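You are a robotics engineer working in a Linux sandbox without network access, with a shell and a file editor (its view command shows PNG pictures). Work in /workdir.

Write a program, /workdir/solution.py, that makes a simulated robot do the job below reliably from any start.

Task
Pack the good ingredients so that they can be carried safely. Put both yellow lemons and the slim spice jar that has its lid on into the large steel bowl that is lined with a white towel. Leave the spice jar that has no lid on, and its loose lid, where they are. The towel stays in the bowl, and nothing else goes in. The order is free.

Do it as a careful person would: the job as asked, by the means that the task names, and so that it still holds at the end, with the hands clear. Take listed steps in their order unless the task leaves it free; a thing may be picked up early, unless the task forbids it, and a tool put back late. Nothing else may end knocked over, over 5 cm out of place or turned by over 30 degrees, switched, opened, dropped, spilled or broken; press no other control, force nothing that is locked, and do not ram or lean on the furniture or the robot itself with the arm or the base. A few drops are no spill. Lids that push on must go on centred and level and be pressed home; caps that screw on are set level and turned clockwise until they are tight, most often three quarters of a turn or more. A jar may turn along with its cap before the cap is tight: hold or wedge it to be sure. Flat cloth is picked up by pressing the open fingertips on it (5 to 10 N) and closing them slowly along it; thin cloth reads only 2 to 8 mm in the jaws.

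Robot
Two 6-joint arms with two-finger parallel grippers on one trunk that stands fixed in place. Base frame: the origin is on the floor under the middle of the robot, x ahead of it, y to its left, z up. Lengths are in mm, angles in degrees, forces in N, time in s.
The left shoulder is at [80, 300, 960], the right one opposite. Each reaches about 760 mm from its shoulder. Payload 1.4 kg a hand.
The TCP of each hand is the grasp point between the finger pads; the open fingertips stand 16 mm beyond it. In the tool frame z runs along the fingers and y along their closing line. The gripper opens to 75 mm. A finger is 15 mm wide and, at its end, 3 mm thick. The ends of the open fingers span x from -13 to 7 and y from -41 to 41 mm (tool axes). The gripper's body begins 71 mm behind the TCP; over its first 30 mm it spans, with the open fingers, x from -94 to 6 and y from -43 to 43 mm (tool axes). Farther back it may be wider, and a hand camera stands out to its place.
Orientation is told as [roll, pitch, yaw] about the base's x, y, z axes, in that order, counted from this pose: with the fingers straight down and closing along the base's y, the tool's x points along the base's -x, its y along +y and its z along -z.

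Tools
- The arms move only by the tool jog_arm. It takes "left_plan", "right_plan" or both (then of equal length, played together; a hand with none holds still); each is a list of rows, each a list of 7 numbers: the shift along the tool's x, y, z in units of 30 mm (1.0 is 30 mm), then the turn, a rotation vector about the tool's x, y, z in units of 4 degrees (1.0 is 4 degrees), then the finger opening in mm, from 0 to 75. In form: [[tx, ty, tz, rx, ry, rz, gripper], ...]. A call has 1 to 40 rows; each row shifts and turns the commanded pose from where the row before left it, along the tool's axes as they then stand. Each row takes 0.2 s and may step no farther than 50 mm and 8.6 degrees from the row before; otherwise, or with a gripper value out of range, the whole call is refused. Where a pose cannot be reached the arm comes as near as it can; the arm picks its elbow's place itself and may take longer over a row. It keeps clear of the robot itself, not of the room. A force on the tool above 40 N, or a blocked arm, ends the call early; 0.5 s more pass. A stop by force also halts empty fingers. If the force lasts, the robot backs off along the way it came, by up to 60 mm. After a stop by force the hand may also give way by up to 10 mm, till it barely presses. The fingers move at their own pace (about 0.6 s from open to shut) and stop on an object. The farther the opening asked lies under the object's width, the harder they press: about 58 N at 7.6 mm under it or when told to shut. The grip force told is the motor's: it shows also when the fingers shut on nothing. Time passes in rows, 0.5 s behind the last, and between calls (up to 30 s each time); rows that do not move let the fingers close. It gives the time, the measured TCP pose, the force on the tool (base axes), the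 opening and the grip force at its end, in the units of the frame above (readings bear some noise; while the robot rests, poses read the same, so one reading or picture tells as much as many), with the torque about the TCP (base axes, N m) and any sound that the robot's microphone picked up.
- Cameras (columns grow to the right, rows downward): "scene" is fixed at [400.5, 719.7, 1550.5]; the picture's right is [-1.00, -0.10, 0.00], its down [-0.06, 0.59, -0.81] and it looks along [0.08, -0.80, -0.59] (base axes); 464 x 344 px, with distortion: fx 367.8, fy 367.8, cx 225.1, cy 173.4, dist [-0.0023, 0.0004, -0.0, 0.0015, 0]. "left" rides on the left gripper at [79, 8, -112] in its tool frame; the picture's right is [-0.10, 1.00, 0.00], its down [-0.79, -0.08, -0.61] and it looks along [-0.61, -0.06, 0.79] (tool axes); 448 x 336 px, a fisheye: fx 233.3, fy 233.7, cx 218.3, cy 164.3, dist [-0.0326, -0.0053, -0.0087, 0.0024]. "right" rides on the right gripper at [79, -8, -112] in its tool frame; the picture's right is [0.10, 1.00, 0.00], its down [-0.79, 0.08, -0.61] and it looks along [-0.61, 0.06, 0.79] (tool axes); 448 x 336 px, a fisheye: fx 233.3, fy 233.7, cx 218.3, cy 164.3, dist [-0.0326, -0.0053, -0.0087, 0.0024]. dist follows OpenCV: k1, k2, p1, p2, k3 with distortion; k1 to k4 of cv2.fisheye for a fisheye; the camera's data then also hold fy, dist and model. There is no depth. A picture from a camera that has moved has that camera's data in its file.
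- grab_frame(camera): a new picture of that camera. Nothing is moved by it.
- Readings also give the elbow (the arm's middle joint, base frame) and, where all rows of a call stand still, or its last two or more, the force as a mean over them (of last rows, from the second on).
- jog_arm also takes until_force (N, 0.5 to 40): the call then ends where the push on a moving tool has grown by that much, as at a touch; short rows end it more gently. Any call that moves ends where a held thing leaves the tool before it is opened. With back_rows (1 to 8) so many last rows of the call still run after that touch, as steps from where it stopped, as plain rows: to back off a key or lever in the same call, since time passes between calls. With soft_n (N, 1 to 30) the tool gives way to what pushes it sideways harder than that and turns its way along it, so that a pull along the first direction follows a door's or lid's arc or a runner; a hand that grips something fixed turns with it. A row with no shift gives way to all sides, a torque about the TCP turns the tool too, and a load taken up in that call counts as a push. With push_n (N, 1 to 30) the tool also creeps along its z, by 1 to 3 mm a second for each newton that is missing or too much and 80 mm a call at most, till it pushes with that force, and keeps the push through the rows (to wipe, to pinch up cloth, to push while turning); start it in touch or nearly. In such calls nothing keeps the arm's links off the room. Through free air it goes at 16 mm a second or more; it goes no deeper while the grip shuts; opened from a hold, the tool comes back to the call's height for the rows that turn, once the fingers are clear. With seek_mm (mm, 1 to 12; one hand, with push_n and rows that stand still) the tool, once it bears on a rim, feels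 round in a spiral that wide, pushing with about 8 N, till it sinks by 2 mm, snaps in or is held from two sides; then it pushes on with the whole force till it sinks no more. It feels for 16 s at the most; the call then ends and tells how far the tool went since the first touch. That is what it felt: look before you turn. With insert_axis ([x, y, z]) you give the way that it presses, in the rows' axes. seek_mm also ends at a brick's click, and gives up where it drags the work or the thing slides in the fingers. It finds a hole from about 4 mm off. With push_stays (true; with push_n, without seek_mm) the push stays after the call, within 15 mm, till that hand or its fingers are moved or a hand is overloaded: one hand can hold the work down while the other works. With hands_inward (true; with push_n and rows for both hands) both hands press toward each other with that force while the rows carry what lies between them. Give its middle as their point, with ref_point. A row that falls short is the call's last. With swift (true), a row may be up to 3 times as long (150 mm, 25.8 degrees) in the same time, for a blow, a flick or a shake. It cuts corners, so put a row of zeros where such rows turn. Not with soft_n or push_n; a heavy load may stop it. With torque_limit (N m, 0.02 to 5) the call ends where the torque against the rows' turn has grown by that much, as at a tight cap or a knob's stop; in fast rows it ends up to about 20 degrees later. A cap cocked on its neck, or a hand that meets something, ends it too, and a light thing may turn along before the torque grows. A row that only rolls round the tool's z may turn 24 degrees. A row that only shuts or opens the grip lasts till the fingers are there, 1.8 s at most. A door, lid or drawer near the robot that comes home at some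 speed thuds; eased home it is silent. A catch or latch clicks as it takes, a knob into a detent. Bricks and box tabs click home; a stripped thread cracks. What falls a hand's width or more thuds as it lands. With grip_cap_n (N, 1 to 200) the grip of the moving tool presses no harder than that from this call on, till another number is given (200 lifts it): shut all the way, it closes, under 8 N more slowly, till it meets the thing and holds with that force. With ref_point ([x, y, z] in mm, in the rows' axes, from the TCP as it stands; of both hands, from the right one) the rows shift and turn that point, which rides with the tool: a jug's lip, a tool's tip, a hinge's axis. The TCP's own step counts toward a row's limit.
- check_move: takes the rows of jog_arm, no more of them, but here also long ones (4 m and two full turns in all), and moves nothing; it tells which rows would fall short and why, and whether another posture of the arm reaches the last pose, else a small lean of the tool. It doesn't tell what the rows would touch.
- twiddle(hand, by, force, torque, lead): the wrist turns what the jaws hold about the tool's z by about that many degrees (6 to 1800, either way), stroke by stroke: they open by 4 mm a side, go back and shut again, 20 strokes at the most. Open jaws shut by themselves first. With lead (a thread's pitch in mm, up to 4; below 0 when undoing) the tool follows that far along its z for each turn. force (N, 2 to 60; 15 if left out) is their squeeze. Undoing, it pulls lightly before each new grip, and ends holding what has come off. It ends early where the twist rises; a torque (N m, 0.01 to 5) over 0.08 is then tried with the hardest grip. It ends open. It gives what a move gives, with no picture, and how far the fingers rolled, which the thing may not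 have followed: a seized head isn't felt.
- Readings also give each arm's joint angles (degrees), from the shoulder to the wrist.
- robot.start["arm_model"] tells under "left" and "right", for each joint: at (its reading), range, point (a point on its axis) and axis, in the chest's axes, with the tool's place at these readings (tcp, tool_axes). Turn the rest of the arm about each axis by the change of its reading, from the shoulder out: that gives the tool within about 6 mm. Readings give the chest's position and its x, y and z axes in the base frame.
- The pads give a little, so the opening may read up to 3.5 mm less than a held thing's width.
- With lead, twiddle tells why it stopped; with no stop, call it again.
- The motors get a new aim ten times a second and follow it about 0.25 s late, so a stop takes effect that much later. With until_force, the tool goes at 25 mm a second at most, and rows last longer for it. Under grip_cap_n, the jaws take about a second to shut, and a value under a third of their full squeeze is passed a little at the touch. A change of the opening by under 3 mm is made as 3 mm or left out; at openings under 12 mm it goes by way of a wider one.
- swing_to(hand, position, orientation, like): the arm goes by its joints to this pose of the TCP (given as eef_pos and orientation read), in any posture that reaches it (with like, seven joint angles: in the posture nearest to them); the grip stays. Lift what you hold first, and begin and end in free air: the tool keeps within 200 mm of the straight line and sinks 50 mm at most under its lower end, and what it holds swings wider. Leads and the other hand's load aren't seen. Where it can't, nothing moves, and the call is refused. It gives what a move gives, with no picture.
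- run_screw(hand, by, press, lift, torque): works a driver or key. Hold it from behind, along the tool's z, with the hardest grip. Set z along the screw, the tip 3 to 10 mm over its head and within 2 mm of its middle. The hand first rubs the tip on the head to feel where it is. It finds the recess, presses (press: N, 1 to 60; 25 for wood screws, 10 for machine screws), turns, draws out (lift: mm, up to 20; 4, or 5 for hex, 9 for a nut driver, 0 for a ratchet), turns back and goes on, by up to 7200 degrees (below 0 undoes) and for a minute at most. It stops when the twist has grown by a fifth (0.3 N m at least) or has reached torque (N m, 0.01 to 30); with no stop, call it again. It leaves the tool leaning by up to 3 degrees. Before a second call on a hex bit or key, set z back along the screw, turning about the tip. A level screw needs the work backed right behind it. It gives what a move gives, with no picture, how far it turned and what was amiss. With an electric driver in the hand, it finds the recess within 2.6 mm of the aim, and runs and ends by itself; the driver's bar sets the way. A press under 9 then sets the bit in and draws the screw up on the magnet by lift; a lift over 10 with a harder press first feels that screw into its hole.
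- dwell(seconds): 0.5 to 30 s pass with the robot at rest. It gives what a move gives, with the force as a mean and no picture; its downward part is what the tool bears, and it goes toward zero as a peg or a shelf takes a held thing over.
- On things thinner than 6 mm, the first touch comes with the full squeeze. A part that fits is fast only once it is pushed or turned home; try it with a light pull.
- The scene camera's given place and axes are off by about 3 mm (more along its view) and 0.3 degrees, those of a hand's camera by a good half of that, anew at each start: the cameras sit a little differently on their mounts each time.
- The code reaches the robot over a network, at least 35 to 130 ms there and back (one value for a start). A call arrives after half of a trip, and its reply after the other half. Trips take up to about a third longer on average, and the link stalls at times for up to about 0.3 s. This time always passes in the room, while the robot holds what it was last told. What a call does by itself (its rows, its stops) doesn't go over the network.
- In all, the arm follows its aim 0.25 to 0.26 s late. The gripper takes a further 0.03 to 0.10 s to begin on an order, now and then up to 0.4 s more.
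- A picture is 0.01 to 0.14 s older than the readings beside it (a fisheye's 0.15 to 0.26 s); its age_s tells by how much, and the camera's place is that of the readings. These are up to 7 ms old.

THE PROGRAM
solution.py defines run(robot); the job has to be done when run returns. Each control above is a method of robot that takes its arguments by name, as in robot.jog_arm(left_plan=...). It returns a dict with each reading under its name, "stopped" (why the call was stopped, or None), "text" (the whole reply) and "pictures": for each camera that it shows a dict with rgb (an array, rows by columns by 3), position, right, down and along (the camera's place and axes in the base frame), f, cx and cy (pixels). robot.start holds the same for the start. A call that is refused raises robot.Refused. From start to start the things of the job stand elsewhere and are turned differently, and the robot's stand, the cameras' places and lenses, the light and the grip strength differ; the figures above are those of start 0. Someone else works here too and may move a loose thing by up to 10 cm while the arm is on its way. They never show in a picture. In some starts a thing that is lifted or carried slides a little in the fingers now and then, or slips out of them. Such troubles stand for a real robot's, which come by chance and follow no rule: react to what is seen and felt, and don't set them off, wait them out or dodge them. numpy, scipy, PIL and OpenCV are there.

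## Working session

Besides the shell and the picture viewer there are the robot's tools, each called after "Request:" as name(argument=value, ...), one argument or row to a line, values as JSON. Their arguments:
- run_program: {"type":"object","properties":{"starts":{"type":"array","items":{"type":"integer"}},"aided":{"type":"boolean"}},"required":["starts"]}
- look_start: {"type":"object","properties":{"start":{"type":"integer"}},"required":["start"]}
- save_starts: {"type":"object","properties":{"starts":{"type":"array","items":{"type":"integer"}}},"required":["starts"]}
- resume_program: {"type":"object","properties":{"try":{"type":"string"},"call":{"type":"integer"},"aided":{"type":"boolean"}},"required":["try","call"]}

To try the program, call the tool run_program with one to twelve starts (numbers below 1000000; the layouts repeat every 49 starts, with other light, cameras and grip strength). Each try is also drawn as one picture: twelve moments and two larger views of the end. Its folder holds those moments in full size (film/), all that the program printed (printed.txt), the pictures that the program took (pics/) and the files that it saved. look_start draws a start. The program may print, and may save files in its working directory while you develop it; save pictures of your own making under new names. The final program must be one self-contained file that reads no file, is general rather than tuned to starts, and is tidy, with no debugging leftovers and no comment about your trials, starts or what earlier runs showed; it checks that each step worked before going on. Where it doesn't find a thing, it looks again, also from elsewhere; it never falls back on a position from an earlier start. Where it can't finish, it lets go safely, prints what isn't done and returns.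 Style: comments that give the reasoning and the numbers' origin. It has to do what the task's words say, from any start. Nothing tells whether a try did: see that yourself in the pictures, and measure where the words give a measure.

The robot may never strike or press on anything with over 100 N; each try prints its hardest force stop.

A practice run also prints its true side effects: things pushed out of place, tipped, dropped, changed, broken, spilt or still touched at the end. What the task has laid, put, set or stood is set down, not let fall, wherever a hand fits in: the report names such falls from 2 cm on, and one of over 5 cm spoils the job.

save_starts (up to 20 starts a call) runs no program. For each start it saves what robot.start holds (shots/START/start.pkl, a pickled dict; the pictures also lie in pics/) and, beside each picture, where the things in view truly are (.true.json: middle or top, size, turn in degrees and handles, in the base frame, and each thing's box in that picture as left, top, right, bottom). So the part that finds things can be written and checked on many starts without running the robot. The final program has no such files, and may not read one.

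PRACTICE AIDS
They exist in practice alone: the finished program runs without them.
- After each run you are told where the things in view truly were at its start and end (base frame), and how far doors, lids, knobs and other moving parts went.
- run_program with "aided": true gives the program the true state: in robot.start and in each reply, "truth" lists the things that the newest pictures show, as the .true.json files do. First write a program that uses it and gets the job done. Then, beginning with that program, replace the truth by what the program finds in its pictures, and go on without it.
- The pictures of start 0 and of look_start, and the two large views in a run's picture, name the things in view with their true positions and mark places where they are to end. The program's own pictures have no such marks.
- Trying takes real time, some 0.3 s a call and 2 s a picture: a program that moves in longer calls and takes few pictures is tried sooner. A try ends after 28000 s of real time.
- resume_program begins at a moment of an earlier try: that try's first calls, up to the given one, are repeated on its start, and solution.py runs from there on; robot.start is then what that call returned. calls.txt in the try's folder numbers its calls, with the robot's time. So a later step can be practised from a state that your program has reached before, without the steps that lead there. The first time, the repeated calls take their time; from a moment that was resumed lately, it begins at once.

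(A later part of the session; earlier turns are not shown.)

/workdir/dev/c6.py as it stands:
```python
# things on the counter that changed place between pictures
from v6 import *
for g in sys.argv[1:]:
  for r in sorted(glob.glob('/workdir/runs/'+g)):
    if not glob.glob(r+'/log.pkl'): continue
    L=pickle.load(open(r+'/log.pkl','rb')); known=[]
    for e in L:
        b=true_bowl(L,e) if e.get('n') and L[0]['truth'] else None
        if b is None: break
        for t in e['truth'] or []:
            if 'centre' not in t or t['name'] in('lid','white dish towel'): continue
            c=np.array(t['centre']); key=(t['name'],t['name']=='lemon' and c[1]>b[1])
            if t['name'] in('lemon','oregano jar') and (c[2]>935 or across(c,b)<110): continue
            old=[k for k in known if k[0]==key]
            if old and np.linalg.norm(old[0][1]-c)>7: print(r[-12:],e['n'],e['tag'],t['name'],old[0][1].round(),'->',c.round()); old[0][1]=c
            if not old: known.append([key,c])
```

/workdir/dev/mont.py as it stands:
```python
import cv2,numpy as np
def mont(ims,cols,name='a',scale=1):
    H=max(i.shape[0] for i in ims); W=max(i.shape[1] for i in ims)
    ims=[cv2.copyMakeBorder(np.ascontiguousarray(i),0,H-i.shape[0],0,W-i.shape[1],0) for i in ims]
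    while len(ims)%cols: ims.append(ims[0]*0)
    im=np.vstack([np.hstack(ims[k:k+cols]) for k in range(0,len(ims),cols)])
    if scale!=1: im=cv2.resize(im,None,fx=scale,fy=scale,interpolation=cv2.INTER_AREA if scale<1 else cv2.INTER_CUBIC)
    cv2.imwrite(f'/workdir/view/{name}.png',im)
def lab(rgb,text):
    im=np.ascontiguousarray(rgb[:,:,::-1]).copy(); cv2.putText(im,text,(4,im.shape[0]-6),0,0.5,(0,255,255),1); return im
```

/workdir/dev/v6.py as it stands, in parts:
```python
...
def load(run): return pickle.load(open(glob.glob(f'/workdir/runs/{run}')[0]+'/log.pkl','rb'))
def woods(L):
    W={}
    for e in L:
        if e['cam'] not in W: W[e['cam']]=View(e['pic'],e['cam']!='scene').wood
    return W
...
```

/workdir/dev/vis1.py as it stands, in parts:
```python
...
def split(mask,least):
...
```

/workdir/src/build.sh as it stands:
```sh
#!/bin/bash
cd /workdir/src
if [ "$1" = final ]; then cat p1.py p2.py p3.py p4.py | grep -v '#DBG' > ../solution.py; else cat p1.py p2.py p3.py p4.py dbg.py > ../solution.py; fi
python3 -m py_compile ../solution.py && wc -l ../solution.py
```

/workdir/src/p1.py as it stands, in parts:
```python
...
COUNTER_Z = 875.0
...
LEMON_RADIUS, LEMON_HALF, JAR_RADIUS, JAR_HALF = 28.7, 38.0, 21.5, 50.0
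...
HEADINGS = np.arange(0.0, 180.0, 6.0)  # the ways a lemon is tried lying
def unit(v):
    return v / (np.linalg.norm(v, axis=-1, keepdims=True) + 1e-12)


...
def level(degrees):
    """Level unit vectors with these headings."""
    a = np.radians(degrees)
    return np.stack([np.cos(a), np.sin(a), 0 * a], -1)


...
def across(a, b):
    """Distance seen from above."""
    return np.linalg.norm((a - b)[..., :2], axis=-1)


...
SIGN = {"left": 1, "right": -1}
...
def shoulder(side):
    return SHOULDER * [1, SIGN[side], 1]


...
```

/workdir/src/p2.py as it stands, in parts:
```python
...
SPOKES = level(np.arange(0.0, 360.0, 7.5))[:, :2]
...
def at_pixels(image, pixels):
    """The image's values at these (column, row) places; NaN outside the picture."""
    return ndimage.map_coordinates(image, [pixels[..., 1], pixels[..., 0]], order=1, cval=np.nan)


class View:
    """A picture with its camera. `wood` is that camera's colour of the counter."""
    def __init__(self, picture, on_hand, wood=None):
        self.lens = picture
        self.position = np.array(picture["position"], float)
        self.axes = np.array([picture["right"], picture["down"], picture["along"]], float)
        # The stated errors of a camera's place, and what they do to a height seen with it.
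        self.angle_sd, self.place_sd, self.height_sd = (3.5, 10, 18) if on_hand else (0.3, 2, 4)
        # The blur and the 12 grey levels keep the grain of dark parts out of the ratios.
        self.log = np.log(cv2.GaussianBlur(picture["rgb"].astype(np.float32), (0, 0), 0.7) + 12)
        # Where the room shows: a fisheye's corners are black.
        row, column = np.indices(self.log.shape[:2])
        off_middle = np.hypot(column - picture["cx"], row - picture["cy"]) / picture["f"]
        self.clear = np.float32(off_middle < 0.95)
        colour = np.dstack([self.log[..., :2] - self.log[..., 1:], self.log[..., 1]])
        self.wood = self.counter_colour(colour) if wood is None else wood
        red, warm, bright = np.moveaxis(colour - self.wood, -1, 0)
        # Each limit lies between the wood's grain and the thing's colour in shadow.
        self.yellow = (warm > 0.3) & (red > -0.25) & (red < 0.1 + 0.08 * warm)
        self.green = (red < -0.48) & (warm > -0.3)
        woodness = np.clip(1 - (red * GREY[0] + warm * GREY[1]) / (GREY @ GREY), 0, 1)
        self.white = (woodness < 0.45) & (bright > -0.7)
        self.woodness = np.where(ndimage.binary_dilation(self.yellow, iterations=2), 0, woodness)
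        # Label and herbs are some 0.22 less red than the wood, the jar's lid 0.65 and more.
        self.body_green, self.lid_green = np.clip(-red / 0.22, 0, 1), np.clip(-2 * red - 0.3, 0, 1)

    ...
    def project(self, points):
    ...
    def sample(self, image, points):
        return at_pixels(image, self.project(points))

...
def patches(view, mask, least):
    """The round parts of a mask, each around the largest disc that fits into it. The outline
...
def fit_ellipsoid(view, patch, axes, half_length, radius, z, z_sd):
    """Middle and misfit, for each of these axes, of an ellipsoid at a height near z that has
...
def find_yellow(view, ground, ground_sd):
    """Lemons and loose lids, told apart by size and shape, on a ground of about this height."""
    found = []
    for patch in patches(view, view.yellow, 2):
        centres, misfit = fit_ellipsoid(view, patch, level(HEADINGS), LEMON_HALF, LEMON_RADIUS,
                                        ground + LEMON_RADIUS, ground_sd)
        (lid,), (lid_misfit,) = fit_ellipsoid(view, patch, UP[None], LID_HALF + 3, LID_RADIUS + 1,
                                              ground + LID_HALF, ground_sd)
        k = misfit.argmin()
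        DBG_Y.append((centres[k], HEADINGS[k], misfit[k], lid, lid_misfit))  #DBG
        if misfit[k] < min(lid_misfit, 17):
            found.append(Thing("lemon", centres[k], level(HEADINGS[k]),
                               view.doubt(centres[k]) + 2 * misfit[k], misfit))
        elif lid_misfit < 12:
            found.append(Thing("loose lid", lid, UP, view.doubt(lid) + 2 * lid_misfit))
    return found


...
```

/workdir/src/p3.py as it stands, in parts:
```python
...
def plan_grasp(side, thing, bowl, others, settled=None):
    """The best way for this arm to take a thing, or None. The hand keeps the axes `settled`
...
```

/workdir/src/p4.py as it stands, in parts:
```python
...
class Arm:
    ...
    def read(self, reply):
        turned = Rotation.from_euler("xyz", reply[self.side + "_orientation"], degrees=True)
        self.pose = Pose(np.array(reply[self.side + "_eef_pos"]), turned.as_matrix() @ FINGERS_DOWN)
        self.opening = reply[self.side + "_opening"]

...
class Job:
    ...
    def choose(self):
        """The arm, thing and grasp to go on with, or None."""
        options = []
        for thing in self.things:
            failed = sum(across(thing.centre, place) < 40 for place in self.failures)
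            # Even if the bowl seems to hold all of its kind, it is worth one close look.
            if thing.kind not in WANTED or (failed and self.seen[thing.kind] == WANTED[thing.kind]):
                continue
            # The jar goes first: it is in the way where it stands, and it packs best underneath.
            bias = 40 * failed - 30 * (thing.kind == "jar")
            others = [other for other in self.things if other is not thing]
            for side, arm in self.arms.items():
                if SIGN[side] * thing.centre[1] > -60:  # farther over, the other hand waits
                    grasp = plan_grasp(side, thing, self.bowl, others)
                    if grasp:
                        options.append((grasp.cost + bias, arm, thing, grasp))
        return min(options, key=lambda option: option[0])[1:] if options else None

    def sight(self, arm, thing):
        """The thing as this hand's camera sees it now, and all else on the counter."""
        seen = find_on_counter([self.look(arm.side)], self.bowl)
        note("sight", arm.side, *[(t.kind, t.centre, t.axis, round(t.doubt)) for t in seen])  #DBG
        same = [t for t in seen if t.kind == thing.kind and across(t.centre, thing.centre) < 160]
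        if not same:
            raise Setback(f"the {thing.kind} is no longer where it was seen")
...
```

View /workdir/view/a.png

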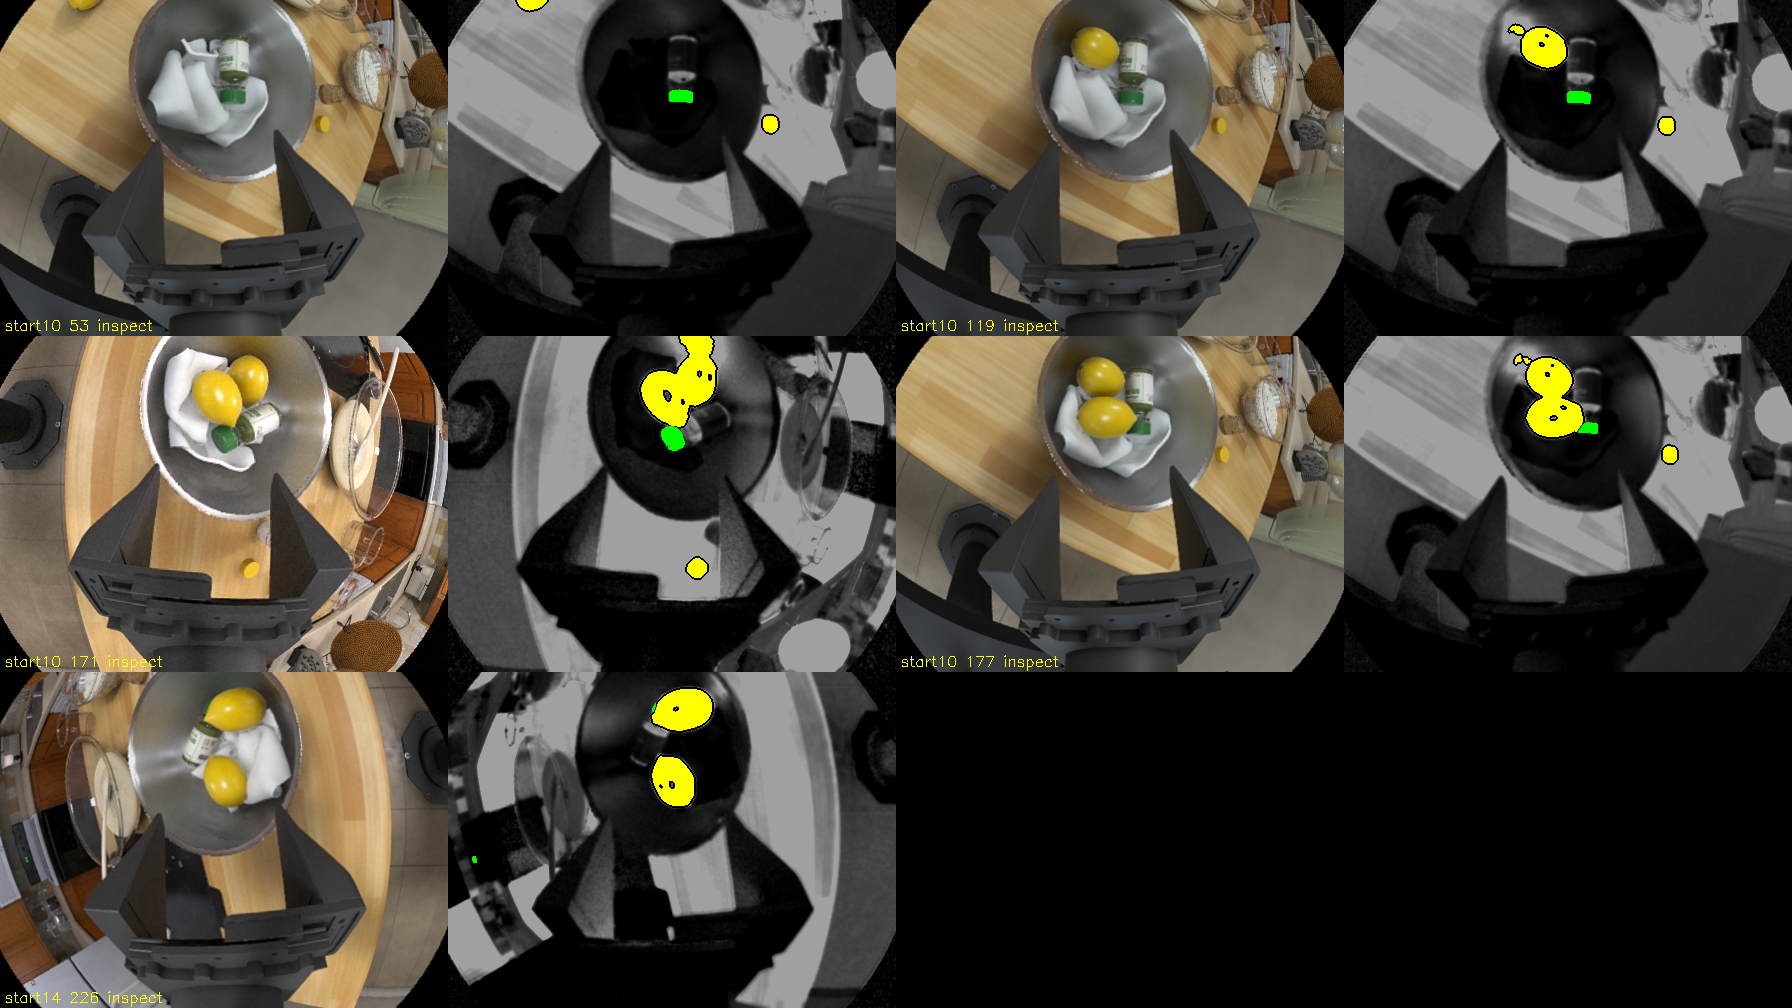

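Request:
run_program(
  starts=[2,21,23,24,25,26,27,28,29,30],
  aided=true,
)

```text
start 2: the program ran to its end; ended at 206 s after 165 calls; force stops 0; side effects: none; picture: runs/011_start2/film.png
truly, at the start (base frame, mm): oregano jar middle [483.0, 331.0, 925.0], turned -154.0 degrees; steel bowl top [630.0, 50.0, 879.0], turned -90.0 degrees; lemon middle [697.0, 318.0, 903.0]; lemon middle [542.0, -224.0, 903.0]; lid middle [483.0, 331.0, 969.0], turned -154.0 degrees; lid middle [750.0, -230.0, 884.0], turned -90.0 degrees; cumin jar middle [770.0, -150.0, 925.0], turned -90.0 degrees; white dish towel middle [626.0, 49.0, 919.0], its own corners [[582.0, 92.0, 892.0], [597.0, -3.0, 890.0], [688.0, 20.0, 919.0], [675.0, 128.0, 956.0]], 20% lying open; steel mixing bowl middle [630.0, 50.0, 937.0], turned -90.0 degrees
truly, at the end (base frame, mm): oregano jar middle [653.0, 31.0, 915.0], turned 120.0 degrees; lemon middle [606.0, -23.0, 944.0]; lemon middle [655.0, 100.0, 925.0]; steel mixing bowl middle [630.0, 50.0, 937.0], turned -91.0 degrees; white dish towel middle [611.0, 49.0, 909.0], its own corners [[580.0, 86.0, 892.0], [555.0, -12.0, 929.0], [687.0, 5.0, 902.0], [628.0, 116.0, 905.0]], 22% lying open
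Done: both lemons and the closed jar were seen in the bowl.
calls 165 clock 205 pics 38

start 21: the program ran to its end; ended at 223 s after 182 calls; force stops 0; side effects: none; picture: runs/011_start21/film.png
truly, at the start (base frame, mm): oregano jar middle [473.0, 312.0, 925.0], turned -35.0 degrees; steel bowl top [580.0, -50.0, 879.0], turned -90.0 degrees; lemon middle [568.0, 152.0, 903.0]; lemon middle [486.0, -253.0, 903.0]; lid middle [473.0, 312.0, 969.0], turned -35.0 degrees; white dish towel middle [576.0, -51.0, 919.0], its own corners [[532.0, -8.0, 892.0], [547.0, -103.0, 890.0], [638.0, -80.0, 919.0], [625.0, 28.0, 956.0]], 20% lying open; steel mixing bowl middle [580.0, -50.0, 937.0], turned -90.0 degrees; lid middle [700.0, -330.0, 884.0], turned -90.0 degrees; cumin jar middle [720.0, -250.0, 925.0], turned -90.0 degrees
truly, at the end (base frame, mm): oregano jar middle [611.0, -54.0, 921.0], turned 99.0 degrees; lemon middle [559.0, -117.0, 943.0]; lemon middle [576.0, -10.0, 931.0]; steel mixing bowl middle [580.0, -50.0, 937.0], turned -90.0 degrees; white dish towel middle [572.0, -48.0, 903.0], its own corners [[536.0, -11.0, 890.0], [547.0, -102.0, 890.0], [643.0, -85.0, 910.0], [582.0, 27.0, 913.0]], 21% lying open; lid middle [700.0, -330.0, 884.0], turned -90.0 degrees
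Setback: the left arm was stopped: stopped in row 5 (left hand): the held thing left the tool; the commanded pose is now the measured one
Done: both lemons and the closed jar were seen in the bowl.
calls 182 clock 222 pics 45

start 23: the program ran to its end; ended at 211 s after 164 calls; force stops 0; side effects: none; picture: runs/011_start23/film.png
truly, at the start (base frame, mm): oregano jar middle [438.0, 191.0, 925.0], turned 11.0 degrees; lemon middle [586.0, 245.0, 903.0]; lemon middle [509.0, -351.0, 903.0]; lid middle [438.0, 191.0, 969.0], turned 11.0 degrees; lid middle [700.0, -280.0, 884.0], turned -90.0 degrees; white dish towel middle [576.0, -1.0, 919.0], its own corners [[532.0, 42.0, 892.0], [547.0, -53.0, 890.0], [638.0, -30.0, 919.0], [625.0, 78.0, 956.0]], 20% lying open; steel mixing bowl middle [580.0, 0.0, 937.0], turned -90.0 degrees; cumin jar middle [720.0, -200.0, 925.0], turned -90.0 degrees
truly, at the end (base frame, mm): oregano jar middle [577.0, -16.0, 915.0], turned -4.0 degrees; lemon middle [520.0, -13.0, 934.0]; lemon middle [598.0, 63.0, 932.0]; lid middle [584.0, 28.0, 920.0], turned -4.0 degrees; lid middle [700.0, -280.0, 884.0], turned -90.0 degrees
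Done: both lemons and the closed jar were seen in the bowl.
calls 164 clock 210 pics 38

start 24: the program ran to its end; ended at 208 s after 170 calls; force stops 0; side effects: none; picture: runs/011_start24/film.png
truly, at the start (base frame, mm): oregano jar middle [506.0, 197.0, 925.0], turned -112.0 degrees; lemon middle [699.0, 207.0, 903.0]; lemon middle [616.0, -419.0, 903.0]; lid middle [506.0, 197.0, 969.0], turned -112.0 degrees; white dish towel middle [626.0, -51.0, 919.0], its own corners [[582.0, -8.0, 892.0], [597.0, -103.0, 890.0], [688.0, -80.0, 919.0], [675.0, 28.0, 956.0]], 20% lying open; steel mixing bowl middle [630.0, -50.0, 937.0], turned -90.0 degrees; lid middle [750.0, -330.0, 884.0], turned -90.0 degrees; cumin jar middle [770.0, -250.0, 925.0], turned -90.0 degrees
truly, at the end (base frame, mm): oregano jar middle [677.0, -59.0, 922.0], turned 7.0 degrees; lemon middle [635.0, -115.0, 936.0]; lemon middle [620.0, 7.0, 928.0]
Done: both lemons and the closed jar were seen in the bowl.
calls 170 clock 207 pics 39

start 25: the program ran to its end; ended at 203 s after 167 calls; force stops 0; side effects: none; picture: runs/011_start25/film.png
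truly, at the start (base frame, mm): oregano jar middle [533.0, 362.0, 925.0], turned 78.0 degrees; steel bowl top [580.0, 0.0, 879.0], turned -90.0 degrees; lemon middle [596.0, 255.0, 903.0]; lemon middle [542.0, -370.0, 903.0]; lid middle [533.0, 362.0, 969.0], turned 78.0 degrees; lid middle [700.0, -280.0, 884.0], turned -90.0 degrees; white dish towel middle [576.0, -1.0, 919.0], its own corners [[532.0, 42.0, 892.0], [547.0, -53.0, 890.0], [638.0, -30.0, 919.0], [625.0, 78.0, 956.0]], 20% lying open; steel mixing bowl middle [580.0, 0.0, 937.0], turned -90.0 degrees; cumin jar middle [720.0, -200.0, 925.0], turned -90.0 degrees
truly, at the end (base frame, mm): oregano jar middle [628.0, 0.0, 922.0], turned -174.0 degrees; lemon middle [565.0, -34.0, 926.0]; lemon middle [577.0, 51.0, 926.0]; lid middle [700.0, -280.0, 884.0], turned -90.0 degrees; steel mixing bowl middle [580.0, 0.0, 937.0], turned -90.0 degrees
Done: both lemons and the closed jar were seen in the bowl.
calls 167 clock 202 pics 38

start 26: the program ran to its end; ended at 199 s after 172 calls; force stops 0; side effects: none; picture: runs/011_start26/film.png
truly, at the start (base frame, mm): oregano jar middle [571.0, 227.0, 925.0], turned 174.0 degrees; lemon middle [591.0, 318.0, 903.0]; lemon middle [468.0, -211.0, 903.0]; lid middle [571.0, 227.0, 969.0], turned 174.0 degrees; lid middle [700.0, -280.0, 884.0], turned -90.0 degrees; white dish towel middle [576.0, -1.0, 919.0], its own corners [[532.0, 42.0, 892.0], [547.0, -53.0, 890.0], [638.0, -30.0, 919.0], [625.0, 78.0, 956.0]], 20% lying open; steel mixing bowl middle [580.0, 0.0, 937.0], turned -90.0 degrees; cumin jar middle [720.0, -200.0, 925.0], turned -90.0 degrees
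truly, at the end (base frame, mm): oregano jar middle [600.0, -9.0, 916.0], turned 112.0 degrees; lemon middle [574.0, -71.0, 941.0]; lemon middle [572.0, 59.0, 932.0]; lid middle [559.0, -26.0, 917.0], turned 112.0 degrees; lid middle [700.0, -280.0, 884.0], turned -90.0 degrees
Done: both lemons and the closed jar were seen in the bowl.
calls 172 clock 198 pics 38

start 27: the program ran to its end; ended at 221 s after 175 calls; force stops 0; side effects: none; picture: runs/011_start27/film.png
truly, at the start (base frame, mm): oregano jar middle [437.0, 297.0, 925.0], turned -67.0 degrees; lemon middle [538.0, 290.0, 903.0]; lemon middle [575.0, -271.0, 903.0]; lid middle [437.0, 297.0, 969.0], turned -67.0 degrees; white dish towel middle [526.0, -1.0, 919.0], its own corners [[482.0, 42.0, 892.0], [497.0, -53.0, 890.0], [588.0, -30.0, 919.0], [575.0, 78.0, 956.0]], 20% lying open; lid middle [650.0, -280.0, 884.0], turned -90.0 degrees; steel mixing bowl middle [530.0, 0.0, 937.0], turned -90.0 degrees; cumin jar middle [670.0, -200.0, 925.0], turned -90.0 degrees
truly, at the end (base frame, mm): oregano jar middle [528.0, -16.0, 916.0], turned -11.0 degrees; lemon middle [474.0, -7.0, 936.0]; lemon middle [586.0, -22.0, 927.0]; lid middle [650.0, -280.0, 884.0], turned -90.0 degrees; cumin jar middle [670.0, -200.0, 925.0], turned -90.0 degrees; lid middle [534.0, 28.0, 923.0], turned -11.0 degrees; steel mixing bowl middle [530.0, -1.0, 937.0], turned -89.0 degrees; white dish towel middle [524.0, 4.0, 902.0], its own corners [[486.0, 44.0, 890.0], [495.0, -45.0, 883.0], [585.0, -28.0, 888.0], [559.0, 86.0, 945.0]], 21% lying open
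truly, parts that move: induction plate plus key slides from 0 (shut) to 2 (open) mm: -0 at the start, -0 to -0 on the way, -0 at the end; induction plate minus key slides from 0 (shut) to 2 (open) mm: -0 at the start, -0 to -0 on the way, -0 at the end
Setback: the lemon is no longer where it was seen
Done: both lemons and the closed jar were seen in the bowl.
calls 175 clock 220 pics 43

start 28: the program ran to its end; ended at 203 s after 163 calls; force stops 0; side effects: none; picture: runs/011_start28/film.png
truly, at the start (base frame, mm): oregano jar middle [518.0, 194.0, 925.0], turned 12.0 degrees; lemon middle [629.0, 160.0, 903.0]; lemon middle [445.0, -396.0, 903.0]; lid middle [518.0, 194.0, 969.0], turned 12.0 degrees; white dish towel middle [576.0, -51.0, 919.0], its own corners [[532.0, -8.0, 892.0], [547.0, -103.0, 890.0], [638.0, -80.0, 919.0], [625.0, 28.0, 956.0]], 20% lying open; steel mixing bowl middle [580.0, -50.0, 937.0], turned -90.0 degrees; lid middle [700.0, -330.0, 884.0], turned -90.0 degrees; cumin jar middle [720.0, -250.0, 925.0], turned -90.0 degrees
truly, at the end (base frame, mm): oregano jar middle [623.0, -68.0, 926.0], turned -152.0 degrees; steel bowl top [580.0, -50.0, 879.0], turned -90.0 degrees; lemon middle [568.0, -106.0, 930.0]; lemon middle [567.0, -13.0, 928.0]; steel mixing bowl middle [580.0, -50.0, 937.0], turned -90.0 degrees; white dish towel middle [575.0, -51.0, 900.0], its own corners [[535.0, -19.0, 884.0], [548.0, -100.0, 885.0], [639.0, -85.0, 895.0], [595.0, 34.0, 931.0]], 22% lying open; lid middle [700.0, -330.0, 884.0], turned -90.0 degrees
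Done: both lemons and the closed jar were seen in the bowl.
calls 163 clock 202 pics 38

start 29: the program ran to its end; ended at 220 s after 169 calls; force stops 0; side effects: none; picture: runs/011_start29/film.png
truly, at the start (base frame, mm): oregano jar middle [515.0, 170.0, 925.0], turned -167.0 degrees; steel bowl top [580.0, 0.0, 879.0], turned -90.0 degrees; lemon middle [623.0, 333.0, 903.0]; lemon middle [492.0, -228.0, 903.0]; lid middle [515.0, 170.0, 969.0], turned -167.0 degrees; white dish towel middle [576.0, -1.0, 919.0], its own corners [[532.0, 42.0, 892.0], [547.0, -53.0, 890.0], [638.0, -30.0, 919.0], [625.0, 78.0, 956.0]], 20% lying open; steel mixing bowl middle [580.0, 0.0, 937.0], turned -90.0 degrees; cumin jar middle [720.0, -200.0, 925.0], turned -90.0 degrees
truly, at the end (base frame, mm): oregano jar middle [628.0, 0.0, 920.0], turned 11.0 degrees; steel bowl top [580.0, 0.0, 879.0], turned -90.0 degrees; lemon middle [579.0, -47.0, 929.0]; lemon middle [560.0, 42.0, 931.0]
truly, parts that move: induction plate plus key slides from 0 (shut) to 2 (open) mm: -0 at the start, -0 to -0 on the way, -0 at the end; induction plate minus key slides from 0 (shut) to 2 (open) mm: -0 at the start, -0 to -0 on the way, -0 at the end; induction plate power key slides from 0 (shut) to 2 (open) mm: -0 at the start, -0 to -0 on the way, -0 at the end
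Done: both lemons and the closed jar were seen in the bowl.
calls 169 clock 219 pics 38

start 30: the program ran to its end; ended at 196 s after 163 calls; force stops 0; side effects: none; picture: runs/011_start30/film.png
truly, at the start (base frame, mm): oregano jar middle [512.0, 304.0, 925.0], turned 101.0 degrees; lemon middle [640.0, 377.0, 903.0]; lemon middle [524.0, -293.0, 903.0]; lid middle [512.0, 304.0, 969.0], turned 101.0 degrees; white dish towel middle [576.0, 49.0, 919.0], its own corners [[532.0, 92.0, 892.0], [547.0, -3.0, 890.0], [638.0, 20.0, 919.0], [625.0, 128.0, 956.0]], 20% lying open; steel mixing bowl middle [580.0, 50.0, 937.0], turned -90.0 degrees; lid middle [700.0, -230.0, 884.0], turned -90.0 degrees; cumin jar middle [720.0, -150.0, 925.0], turned -90.0 degrees
truly, at the end (base frame, mm): oregano jar middle [579.0, 34.0, 915.0], turned 166.0 degrees; lemon middle [644.0, 46.0, 927.0]; lemon middle [584.0, 117.0, 934.0]; lid middle [583.0, 77.0, 922.0], turned 166.0 degrees; steel mixing bowl middle [583.0, 49.0, 937.0], turned -89.0 degrees; white dish towel middle [577.0, 51.0, 904.0], its own corners [[540.0, 84.0, 890.0], [551.0, -3.0, 887.0], [649.0, 22.0, 901.0], [599.0, 123.0, 904.0]], 21% lying open
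Done: both lemons and the closed jar were seen in the bowl.
calls 163 clock 195 pics 38
```

```bash
cd /workdir; python3 dev/st.py '011_*'; python3 dev/c6.py '010_*' '011_*' 2>&1 | grep -v -E 'glass|batter'
```

```text
011_start2     632. 46.6     oL 949-30 lR 954-28 lL 960-16       plans 3 short 0 aims 6 None 0 sights 8 reach? 0
011_start21    572.8 -46.2   oL 932-10 lR 950-18 lL 952-9        plans 4 short 0 aims 6 None 0 sights 11 reach? 0
011_start23    581.2 -2.2    oL 943-24 lR 942-4 lL 958-24        plans 3 short 0 aims 6 None 0 sights 8 reach? 0
011_start24    633. -46.9    oL 948-25 lR 945-16 lL 979-43       plans 4 short 0 aims 7 None 0 sights 8 reach? 0
011_start25    574.7 3.9     oL 942-19 lL 933-7 lR 940-14        plans 3 short 0 aims 6 None 0 sights 8 reach? 0
011_start26    577.8 -0.4    oL 933-15 lR 938-6 lL 958-17        plans 3 short 0 aims 6 None 0 sights 8 reach? 0
011_start27    532.6 6.7     oL 928-10 lR 937-8 lL 941-5         plans 4 short 0 aims 6 None 0 sights 9 reach? 0
011_start28    586.9 -49.3   oL 944-18 lR 935-6 lL 950-20        plans 3 short 0 aims 6 None 0 sights 8 reach? 0
011_start29    579.5 -2.3    oL 945-23 lR 937-5 lL 937-8         plans 3 short 0 aims 6 None 0 sights 8 reach? 0
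011_start30    587. 49.3     oL 936-19 lR 955-21 lL 953-25       plans 3 short 0 aims 6 None 0 sights 8 reach? 0
lemon height [948. 958. 979.] drop [15. 25. 43.]
jar height [942. 948. 949.] drop [19. 26. 30.]
/010_start11 22 survey oregano jar [456. 279. 925.] -> [524. 267. 897.]
/011_start21 23 survey oregano jar [473. 312. 925.] -> [480. 199. 897.]
```

```bash
cd /workdir; F='s/(cumi|whit|indu|stee|big |biga|smal|glas)\[[^]]*\]//g; s/ +/ /g'; grep -E ' (sight|grasp|survey) ' runs/011_start27/notes.txt | grep -v '  T ' | sed -E "$F" | cut -c1-220 | sed -n 6,14p; echo; for r in runs/01[01]_*; do echo -n "${r:5} "; grep ' in hand ' $r/notes.txt | sed -E 's/.*in hand ([0-9.]+) \[([^]]*)\].*/\1 \2/' | awk '{d=sqrt($2*$2+$3*$3+$4*$4); printf "%s%.0f ", ($1<46?"j":""), d}'; echo; done
```

```text
 69.0 #59 survey 0 (lemon [539.6 295.6 904.4] [-0.5 0.9 0. ] 22) (loose lid [ 650.6 -276.3 883.9] [0. 0. 1.] 25) (lemon [ 574.2 -266.8 904.7] [-0.9 0.4 0. ] 26) (lemon [725.4 599.5 904.3] [-0.1 1. 0. ] 83)
 77.8 #62 sight right (lemon [ 580.5 -266.8 918.5] [-0.9 0.4 0. ] 40)
 77.8 #62 grasp 0 False (21 4 0 23 491 24 0 0 6) [-0.9 0.4 0. ]
 83.0 #67 sight right (lemon [ 578.8 -270.1 916.8] [-0.9 0.4 0. ] 38)
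 83.0 #67 grasp 1 False (21 4 0 23 489 23 0 0 2) [-0.9 0.4 0. ]
 87.5 #71 sight right (lemon [ 577.2 -271.2 914.3] [-1. 0.3 0. ] 33)
 87.5 #71 grasp 2 False (21 4 0 23 486 23 0 0 2) [-0.9 0.4 0. ]
 142.1 #115 survey 0 (loose lid [ 650.7 -276.5 883.8] [0. 0. 1.] 18) (lemon [539.6 295.6 904.4] [-0.5 0.9 0. ] 22)
 149.1 #118 sight left (lemon [534.3 285.9 907.9] [-0.4 0.9 0. ] 30) (open jar [830.7 6. 937.8] [0. 0. 1.] 50)

010_start10 j3 j3 j3 3 4 4 3 2 2 2 2 
010_start11 2 4 3 3 7 5 5 j0 j0 j0 
010_start13 j3 j7 j7 2 4 5 7 4 4 
010_start14 j0 j4 j3 4 3 3 5 5 5 4 9 5 5 
010_start15 j6 j6 j6 5 4 4 4 5 4 
010_start17 j7 j6 j4 3 2 2 2 4 3 
010_start18 j7 j0 j6 2 6 5 5 6 6 
010_start19 j7 j3 j3 4 6 6 4 3 3 
010_start2 j4 j6 j7 3 5 5 
010_start20 j6 j5 j5 4 1 2 0 2 2 
010_start4 j17 j9 j6 2 4 4 4 5 5 
010_start9 j7 j0 j3 5 2 2 17 8 7 
011_start2 j7 j6 j6 1 4 3 12 9 8 
011_start21 j3 j6 j10 j6 2 3 2 6 4 5 
011_start23 j0 j3 j3 6 5 3 3 3 3 
011_start24 j7 j7 j3 5 3 2 3 5 4 4 
011_start25 j3 j3 j3 2 4 4 6 3 3 
011_start26 j3 j0 j0 4 4 4 8 7 8 
011_start27 j8 j6 j6 6 11 2 2 6 5 4 
011_start28 j6 j4 j6 0 3 3 4 4 5 
011_start29 j3 j3 j3 1 3 2 6 7 7 
011_start30 j2 j6 j6 4 3 3 5 5 3 
```

```bash
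cd /workdir; F='s/(cumi|whit|indu|stee|big |biga|smal|glas)\[[^]]*\]//g; s/ +/ /g'; awk '$1>=142 && $1<175' runs/011_start27/notes.txt | sed -E "$F" | cut -c1-190 | head -24; cd dev; python3 v6.py m 011_start27 sight && echo ok
```

```text
 142.1 #112 reach right 0 [ 330. -320. 1125.] [-0.1 -0.6 3.9] 0.82
 142.1 #113 T scene oreg[526,-16,917] lemo[538,290,903] lemo[587,-22,929] lid[650,-280,884] lid[532,27,925] 
 142.1 #114 T left oreg[526,-16,917] lemo[538,290,903] lemo[587,-22,929] lid[650,-280,884] lid[532,27,925] 
 142.1 #115 T right oreg[526,-16,917] lemo[538,290,903] lemo[587,-22,929] lid[650,-280,884] lid[532,27,925] 
 142.1 #115 bowl [ 531.8 6.9 1000. ] (0.20 0.92)
 142.1 #115 survey 0 (loose lid [ 650.7 -276.5 883.8] [0. 0. 1.] 18) (lemon [539.6 295.6 904.4] [-0.5 0.9 0. ] 22)
 146.9 #116 reach left 0 [ 520.7 328.9 1084.6] [-1.8 2.5 7.2] 0.86
 149.1 #117 reach left 0 [520.7 328.9 983.8] [ 0.9 -0.8 -0.3] 0.36
 149.1 #118 T left oreg[526,-16,917] lemo[538,290,903] lemo[587,-22,929] lid[532,27,925] lid[650,-280,884] 
 149.1 #118 sight left (lemon [534.3 285.9 907.9] [-0.4 0.9 0. ] 30) (open jar [830.7 6. 937.8] [0. 0. 1.] 50)
 149.1 #118 grasp 0 False (21 5 0 23 466 -60 0 0 3) [-0.4 0.9 0. ]
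 155.1 #123 reach left 3 [523. 305.9 950.3] [-0.9 -0.8 3.6] 0.38
 155.1 #124 T left oreg[526,-16,917] lemo[538,290,903] lemo[587,-22,929] lid[532,27,925] lid[650,-280,884] 
 155.1 #124 sight left (lemon [535.1 288.9 904. ] [-0.4 0.9 0. ] 28)
 155.1 #124 grasp 1 False (21 5 0 23 466 -60 0 0 3) [-0.4 0.9 0. ]
 157.4 #125 reach left 0 [529.1 299.6 920.6] [0.6 0.3 0.9] 0.16
 157.4 #126 T left oreg[526,-16,917] lemo[538,290,903] lemo[587,-22,929] lid[532,27,925] lid[650,-280,884] 
 157.4 #126 sight left (lemon [537.6 291.3 902.5] [-0.5 0.9 0. ] 26)
 157.4 #126 grasp 2 False (21 5 0 23 467 -60 0 0 3) [-0.4 0.9 0. ]
 159.7 #127 reach left 0 [535.7 294.7 898.8] [0.3 1. 2.5] 0.48
 161.6 #128 closed 51.1
 165.5 #130 reach left 1 [ 535.6 295.5 1085.4] [-1.4 0.3 -2.9] 0.65
 165.5 #131 T left oreg[526,-16,917] lemo[535,290,1092] lemo[587,-22,929] lid[532,27,925] lid[650,-280,884] 
 165.5 #131 in hand 51.1 [-1.7 0.7 5.7] 
ok
```

```bash
cd /workdir; F='s/(cumi|whit|indu|stee|big |biga|smal|glas)\[[^]]*\]//g; s/ +/ /g'; grep -E ' (sight|survey) ' runs/011_start27/notes.txt | grep -v '  T ' | sed -E "$F" | cut -c1-220 | tail -4;  grep -h ' survey ' runs/01[01]_*/notes.txt | grep -v '  T ' | grep -oE '\((lemon|jar) \[[^]]*\] \[[^]]*\] [0-9]+\)' | tr -d '[]()' | awk '($1=="lemon" && ($3>420||$3<-460||$2>780||$NF>50)) || ($1=="jar" && ($3<100||$3>400||$NF>70))'
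```

```text
 157.4 #126 sight left (lemon [537.6 291.3 902.5] [-0.5 0.9 0. ] 26)
 204.6 #166 survey 0 (loose lid [ 650.8 -276.5 883.8] [0. 0. 1.] 18) (lemon [734. 601.5 903.5] [0.1 1. 0. ] 85)
 213.3 #170 sight left
 220.2 #175 survey 0 (loose lid [ 650.7 -276.7 883.8] [0. 0. 1.] 18) (lemon [720.5 593. 909.7] [-0.4 0.9 0. ] 83)
lemon 586.  164.2 919.3 1.  0.3 0.  52
lemon 584.3 164.8 920.2 1.  0.3 0.  52
lemon 585.4 165.1 919.  0.9 0.4 0.  51
lemon 584.9 165.1 919.1 1.  0.3 0.  51
lemon 725.4 599.5 904.3 -0.1  1.   0.  83
lemon 734.  601.5 903.5 0.1 1.  0.  85
lemon 720.5 593.  909.7 -0.4  0.9  0.  83
```

```bash
cd /workdir/dev; cat > c7.py <<'EOF'
from v6 import *
np.set_printoptions(precision=2,suppress=True)
G=[];B=[]
for r in sorted(glob.glob('/workdir/runs/01[01]_*')+glob.glob('/workdir/runs/00[89]_*')):
    L=load(r.split('/')[-1]); W=woods(L); seen=0
    for e in L:
        if e['tag'] not in('survey','sight','inspect') or (e['tag']=='survey' and e['n']>70): continue
        v=View(e['pic'],e['cam']!='scene',W[e['cam']])
        col=np.dstack([v.log[...,:2]-v.log[...,1:],v.log[...,1]])-v.wood
        T=[np.array(t['centre']) for t in e['truth'] if t['name']=='lemon']
        TL=[np.array(t['centre']) for t in e['truth'] if t['name']=='lid']
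        for p in patches(v,v.yellow,2):
            c=v.project(v.position+100*p.sight); rad=p.half_angle*v.lens['f']
            px=c+np.array([.2,.45,.7])[:,None,None]*rad*SPOKES
            m=[np.nanmedian(at_pixels(col[...,k],px)) for k in range(3)]
            ang=lambda t:np.arccos(unit(t-v.position)@p.sight)
            if any(ang(t)<0.07 and p.half_angle*np.linalg.norm(t-v.position)>20 for t in T): G.append(m)
            elif not any(ang(t)<0.12 for t in T+TL):
                cs,mis=fit_ellipsoid(v,p,level(HEADINGS),LEMON_HALF,LEMON_RADIUS,COUNTER_Z+LEMON_RADIUS,v.height_sd); k=mis.argmin()
                if mis[k]<22: B.append((r[-11:],e['n'],e['tag'],np.array(m),cs[k].round(),round(mis[k],1)))
print(len(G)); print(np.percentile(G,[0,1,5,50,95,99,100],axis=0))
for b in B[:60]: print(*b)
print(len(B))
EOF
python3 c7.py 2>&1 | grep -v Warn
```

```text
  ang=lambda t:np.arccos(unit(t-v.position)@p.sight)
660
[[-0.14  0.59 -0.71]
 [-0.11  0.64 -0.56]
 [-0.05  0.75 -0.37]
 [ 0.    0.98  0.08]
 [ 0.06  1.16  0.25]
 [ 0.09  1.25  0.3 ]
 [ 0.11  1.34  0.34]]
008_start16 5 survey [-0.18  0.43 -0.66] [1200.  618.  904.] 20.6
008_start16 5 survey [-0.16  0.38 -0.84] [1091.  572.  904.] 11.1
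008_start16 6 survey [-0.18  0.32 -0.59] [909. 622. 901.] 13.3
008_start16 10 sight [ 0.01  0.67 -0.25] [1406. -432.  890.] 16.0
008_start16 13 sight [ 0.03  0.41 -0.48] [1697. -734.  938.] 13.6
008_start16 59 survey [-0.18  0.43 -0.66] [1206.  628.  904.] 20.0
008_start16 59 survey [-0.16  0.38 -0.77] [1087.  570.  904.] 12.3
/008_start2 5 survey [-0.01  0.98  0.15] [700. 313. 905.] 6.0
/008_start2 5 survey [0.   0.99 0.14] [ 545. -229.  904.] 2.2
/008_start2 6 survey [-0.18  0.35 -0.59] [1064.  797.  917.] 14.4
/008_start2 10 sight [-0.19  0.33 -0.82] [1765. 1241.  874.] 14.1
/008_start2 49 survey [-0.02  0.9   0.19] [700. 313. 905.] 5.5
/008_start2 49 survey [-0.    1.01  0.15] [ 545. -228.  904.] 2.9
/008_start2 50 survey [-0.19  0.35 -0.5 ] [1066.  805.  921.] 14.3
/008_start2 101 inspect [ 0.02  0.71 -0.57] [684. 176. 906.] 17.2
008_start22 5 survey [-0.18  0.33 -0.66] [1115.  518.  904.] 22.0
008_start22 6 survey [-0.18  0.33 -0.56] [979. 636. 915.] 14.2
008_start22 7 survey [-0.17  0.34 -0.83] [1018.  544.  894.] 9.6
008_start22 11 sight [-0.17  0.37 -0.86] [1641.  976.  870.] 20.9
008_start22 14 sight [-0.18  0.29 -0.65] [1217.  748.  892.] 9.2
008_start22 52 survey [-0.18  0.37 -0.65] [1114.  516.  904.] 21.8
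008_start22 53 survey [-0.18  0.34 -0.53] [1004.  651.  906.] 13.8
008_start22 54 survey [-0.18  0.32 -0.81] [1023.  551.  891.] 11.1
008_start22 61 sight [ 0.06  0.55 -0.37] [882. 327. 869.] 11.5
008_start22 63 sight [ 0.05  0.92 -0.24] [776. 180. 937.] 14.7
008_start22 114 sight [-0.17  0.33 -0.72] [1235.  738.  888.] 14.4
/008_start8 5 survey [-0.2   0.4  -0.59] [1113.  622.  904.] 11.1
/008_start8 5 survey [-0.17  0.4  -0.87] [1162.  567.  904.] 20.4
/008_start8 6 survey [-0.18  0.39 -0.59] [840. 665. 912.] 15.1
/008_start8 6 survey [-0.17  0.34 -0.73] [953. 731. 911.] 12.9
/008_start8 7 survey [-0.16  0.34 -0.82] [1123.  700.  902.] 12.1
/008_start8 64 survey [-0.2   0.39 -0.58] [1115.  620.  904.] 11.1
/008_start8 65 survey [-0.18  0.38 -0.5 ] [846. 668. 910.] 14.8
/008_start8 65 survey [-0.17  0.31 -0.65] [988. 756. 903.] 11.6
/008_start8 66 survey [-0.16  0.35 -0.86] [1140.  723.  894.] 11.8
/008_start8 72 sight [ 0.06  0.89 -0.35] [691. 113. 906.] 12.7
/008_start8 74 sight [ 0.08  0.93 -0.47] [831. 321. 897.] 13.5
/008_start8 74 sight [ 0.07  1.   -0.57] [904. 416. 919.] 16.7
/009_start1 6 survey [-0.19  0.33 -0.55] [892. 658. 914.] 13.3
/009_start1 10 sight [ 0.03  0.81 -0.23] [1482. -504.  943.] 16.6
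/009_start1 58 survey [-0.19  0.34 -0.6 ] [920. 675. 911.] 11.8
/009_start1 67 sight [ 0.01  1.03 -0.09] [565. 236. 910.] 2.1
009_start10 6 survey [-0.18  0.33 -0.61] [979. 649. 912.] 14.2
009_start10 10 sight [ 0.03  0.5  -0.28] [1324. -395.  914.] 11.8
009_start10 15 sight [ 0.02  0.51 -0.24] [1380. -494.  951.] 13.5
009_start10 54 survey [-0.18  0.34 -0.68] [968. 653. 915.] 15.5
009_start10 55 survey [-0.17  0.28 -0.85] [1425.  959.  888.] 13.8
009_start10 59 sight [ 0.06  0.73 -0.38] [ 911. -147.  893.] 21.6
009_start10 59 sight [ 0.05  0.7  -0.32] [ 951. -189.  910.] 16.6
009_start10 62 sight [ 0.03  0.55 -0.81] [1197. -466.  900.] 12.6
009_start11 6 survey [-0.18  0.36 -0.64] [936. 660. 912.] 12.9
009_start11 6 survey [-0.19  0.29 -0.74] [1079.  740.  906.] 15.4
009_start11 10 sight [ 0.04  0.46 -0.29] [1482. -372.  915.] 13.9
009_start11 59 survey [0.02 0.84 0.13] [ 718. -240.  904.] 17.3
009_start11 60 survey [-0.18  0.38 -0.6 ] [941. 669. 913.] 13.8
009_start11 65 sight [-0.18  0.3  -0.62] [959. 647. 906.] 10.9
009_start11 68 sight [ 0.06  0.74 -0.36] [ 774. -190.  902.] 8.0
009_start11 70 sight [ 0.08  0.61 -0.59] [ 779. -234.  922.] 13.3
009_start11 108 inspect [-0.17  0.28 -0.71] [1153.  698.  901.] 13.5
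009_start12 5 survey [-0.02  0.92  0.35] [585. 216. 905.] 1.4
375
```

```bash
cd /workdir/src; python3 - <<'EOF'
p2=open('p2.py').read()
p2=p2.replace('''        self.green = (red < -0.48)''','''        self.warm = cv2.blur(warm, (5, 5))
        self.green = (red < -0.48)''')
p2=p2.replace('''        if misfit[k] < min(lid_misfit, 17):
''','''        # Peel is 0.6 and more warmer than the wood, olive cloth 0.4; glare pales single spots.
        core = view.position + 100 * (patch.sight + 0.5 * patch.half_angle * SPOKES @ view.axes[:2])
        if misfit[k] < min(lid_misfit, 17) and np.nanmedian(view.sample(view.warm, core)) > 0.5:
''')
open('p2.py','w').write(p2)
p4=open('p4.py').read()
a=p4.index("            # The jar goes first: it is in the way"); b=p4.index("        return min(options, key=lambda option: option[0])")
p4=p4[:a]+'''            others = [other for other in self.things if other is not thing]
            # More than 60 over the middle, an arm would run into the hand that waits there.
            grasps = [(plan_grasp(side, thing, self.bowl, others), arm)
                      for side, arm in self.arms.items() if SIGN[side] * thing.centre[1] > -60]
            grasps = [(grasp, arm) for grasp, arm in grasps if grasp]
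            if not grasps:
                continue
            grasp, arm = min(grasps, key=lambda pair: pair[0].cost)
            # The jar goes first: it is in the way where it stands, and it packs best underneath.
            # Then comes the arm that is farther from the bowl, since it has fewer places to choose.
            rank = (max(grasp.cost, 30) + 80 * failed - 60 * (thing.kind == "jar")
                    - 0.5 * across(self.bowl, shoulder(arm.side)))
            options.append((rank, arm, thing, grasp))
'''+p4[b:]
open('p4.py','w').write(p4)
EOF
./build.sh; cd ../dev; python3 c5.py '011_*' | tail -5; sed -n 1,200p b4.py | head -40
```

```text
1323 ../solution.py
count 011_start27 162 2 2 2 1
survey [0.6 0.8] [4.5 3.6] [8.3 7.9] [10. 88.] [147.  95.]
inspect [ 6. 79.] [750.  90.]
lemon 30 [ 1.7 -1.3 -0.5] [3.3 2.9 4.2] [ 9.   8.4 14. ]
lid 30 [ 2.5 -0.2  1. ] [5.2 2.7 5. ] [12.5  6.2 14. ]
exec(open('v6.py').read().split("if __name__")[0]); exec(open('trp.py').read())
import tr
np.set_printoptions(precision=1,suppress=True,linewidth=170)
def ev(v,T,tag,ground=875,sd=None):
    DBG_Y.clear(); F=find_yellow(v,ground,sd or v.height_sd); out=[]
    for c,h,m,lid,lm in DBG_Y:
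        if not T['lemons']: continue
        p,a=min(T['lemons'],key=lambda l:np.linalg.norm(l[0]-c)); d=np.linalg.norm(p-v.position)
        ray=unit(p-v.position); e=c-p
        if np.linalg.norm(e)<(25 if d>900 else 15+0.07*d): out.append((tag,d,e@ray,np.linalg.norm(e-(e@ray)*ray),(h-a+90)%180-90,m,lm))
        elif m<min(lm,17) and 280<c[0]<900 and abs(c[1])<650: print("  false",tag,c,round(m),round(lm),v.project(c),round(np.linalg.norm(c-v.position)))
    return out
R=[]
for i in range(40): R+=ev(View(tr.start(i)['pictures']['scene'],False),tr.truth(i),f's{i}')
A=np.array([r[1:] for r in R]); print('scene',len(A),np.median(A,0),A.std(0),np.percentile(A[:,4],[50,80,90,95,100]))
print([(r[0],np.array(r[1:])) for r in R if r[5]>min(17,r[6]) or abs(r[4])>25])
R=[]
for run in sys.argv[1:]:
    L=load(run); W=woods(L)
    for e in L:
        if e['cam']!='scene' and e['tag'] in('sight','survey','pre90_lemon','pre45_lemon','pre0_lemon'):
            T=parse(e['truth']); T['lemons']=[l for l in T['lemons'] if l[0][2]<910]
            R+=ev(View(e['pic'],True,W[e['cam']]),T,f"{run}#{e.get('n',e['tag'])}")
A=np.array([r[1:] for r in R])
for lo,hi in ((0,165),(165,195),(195,260),(260,500),(500,900)):
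    B=A[(A[:,0]>lo)&(A[:,0]<hi)]; print(lo,hi,len(B),np.median(B,0),B.std(0),B[:,4].max())
print([(r[0],np.array(r[1:])) for r in R if r[1]<260 and (r[5]>12 or abs(r[4])>20 or abs(r[2])>12)])
```

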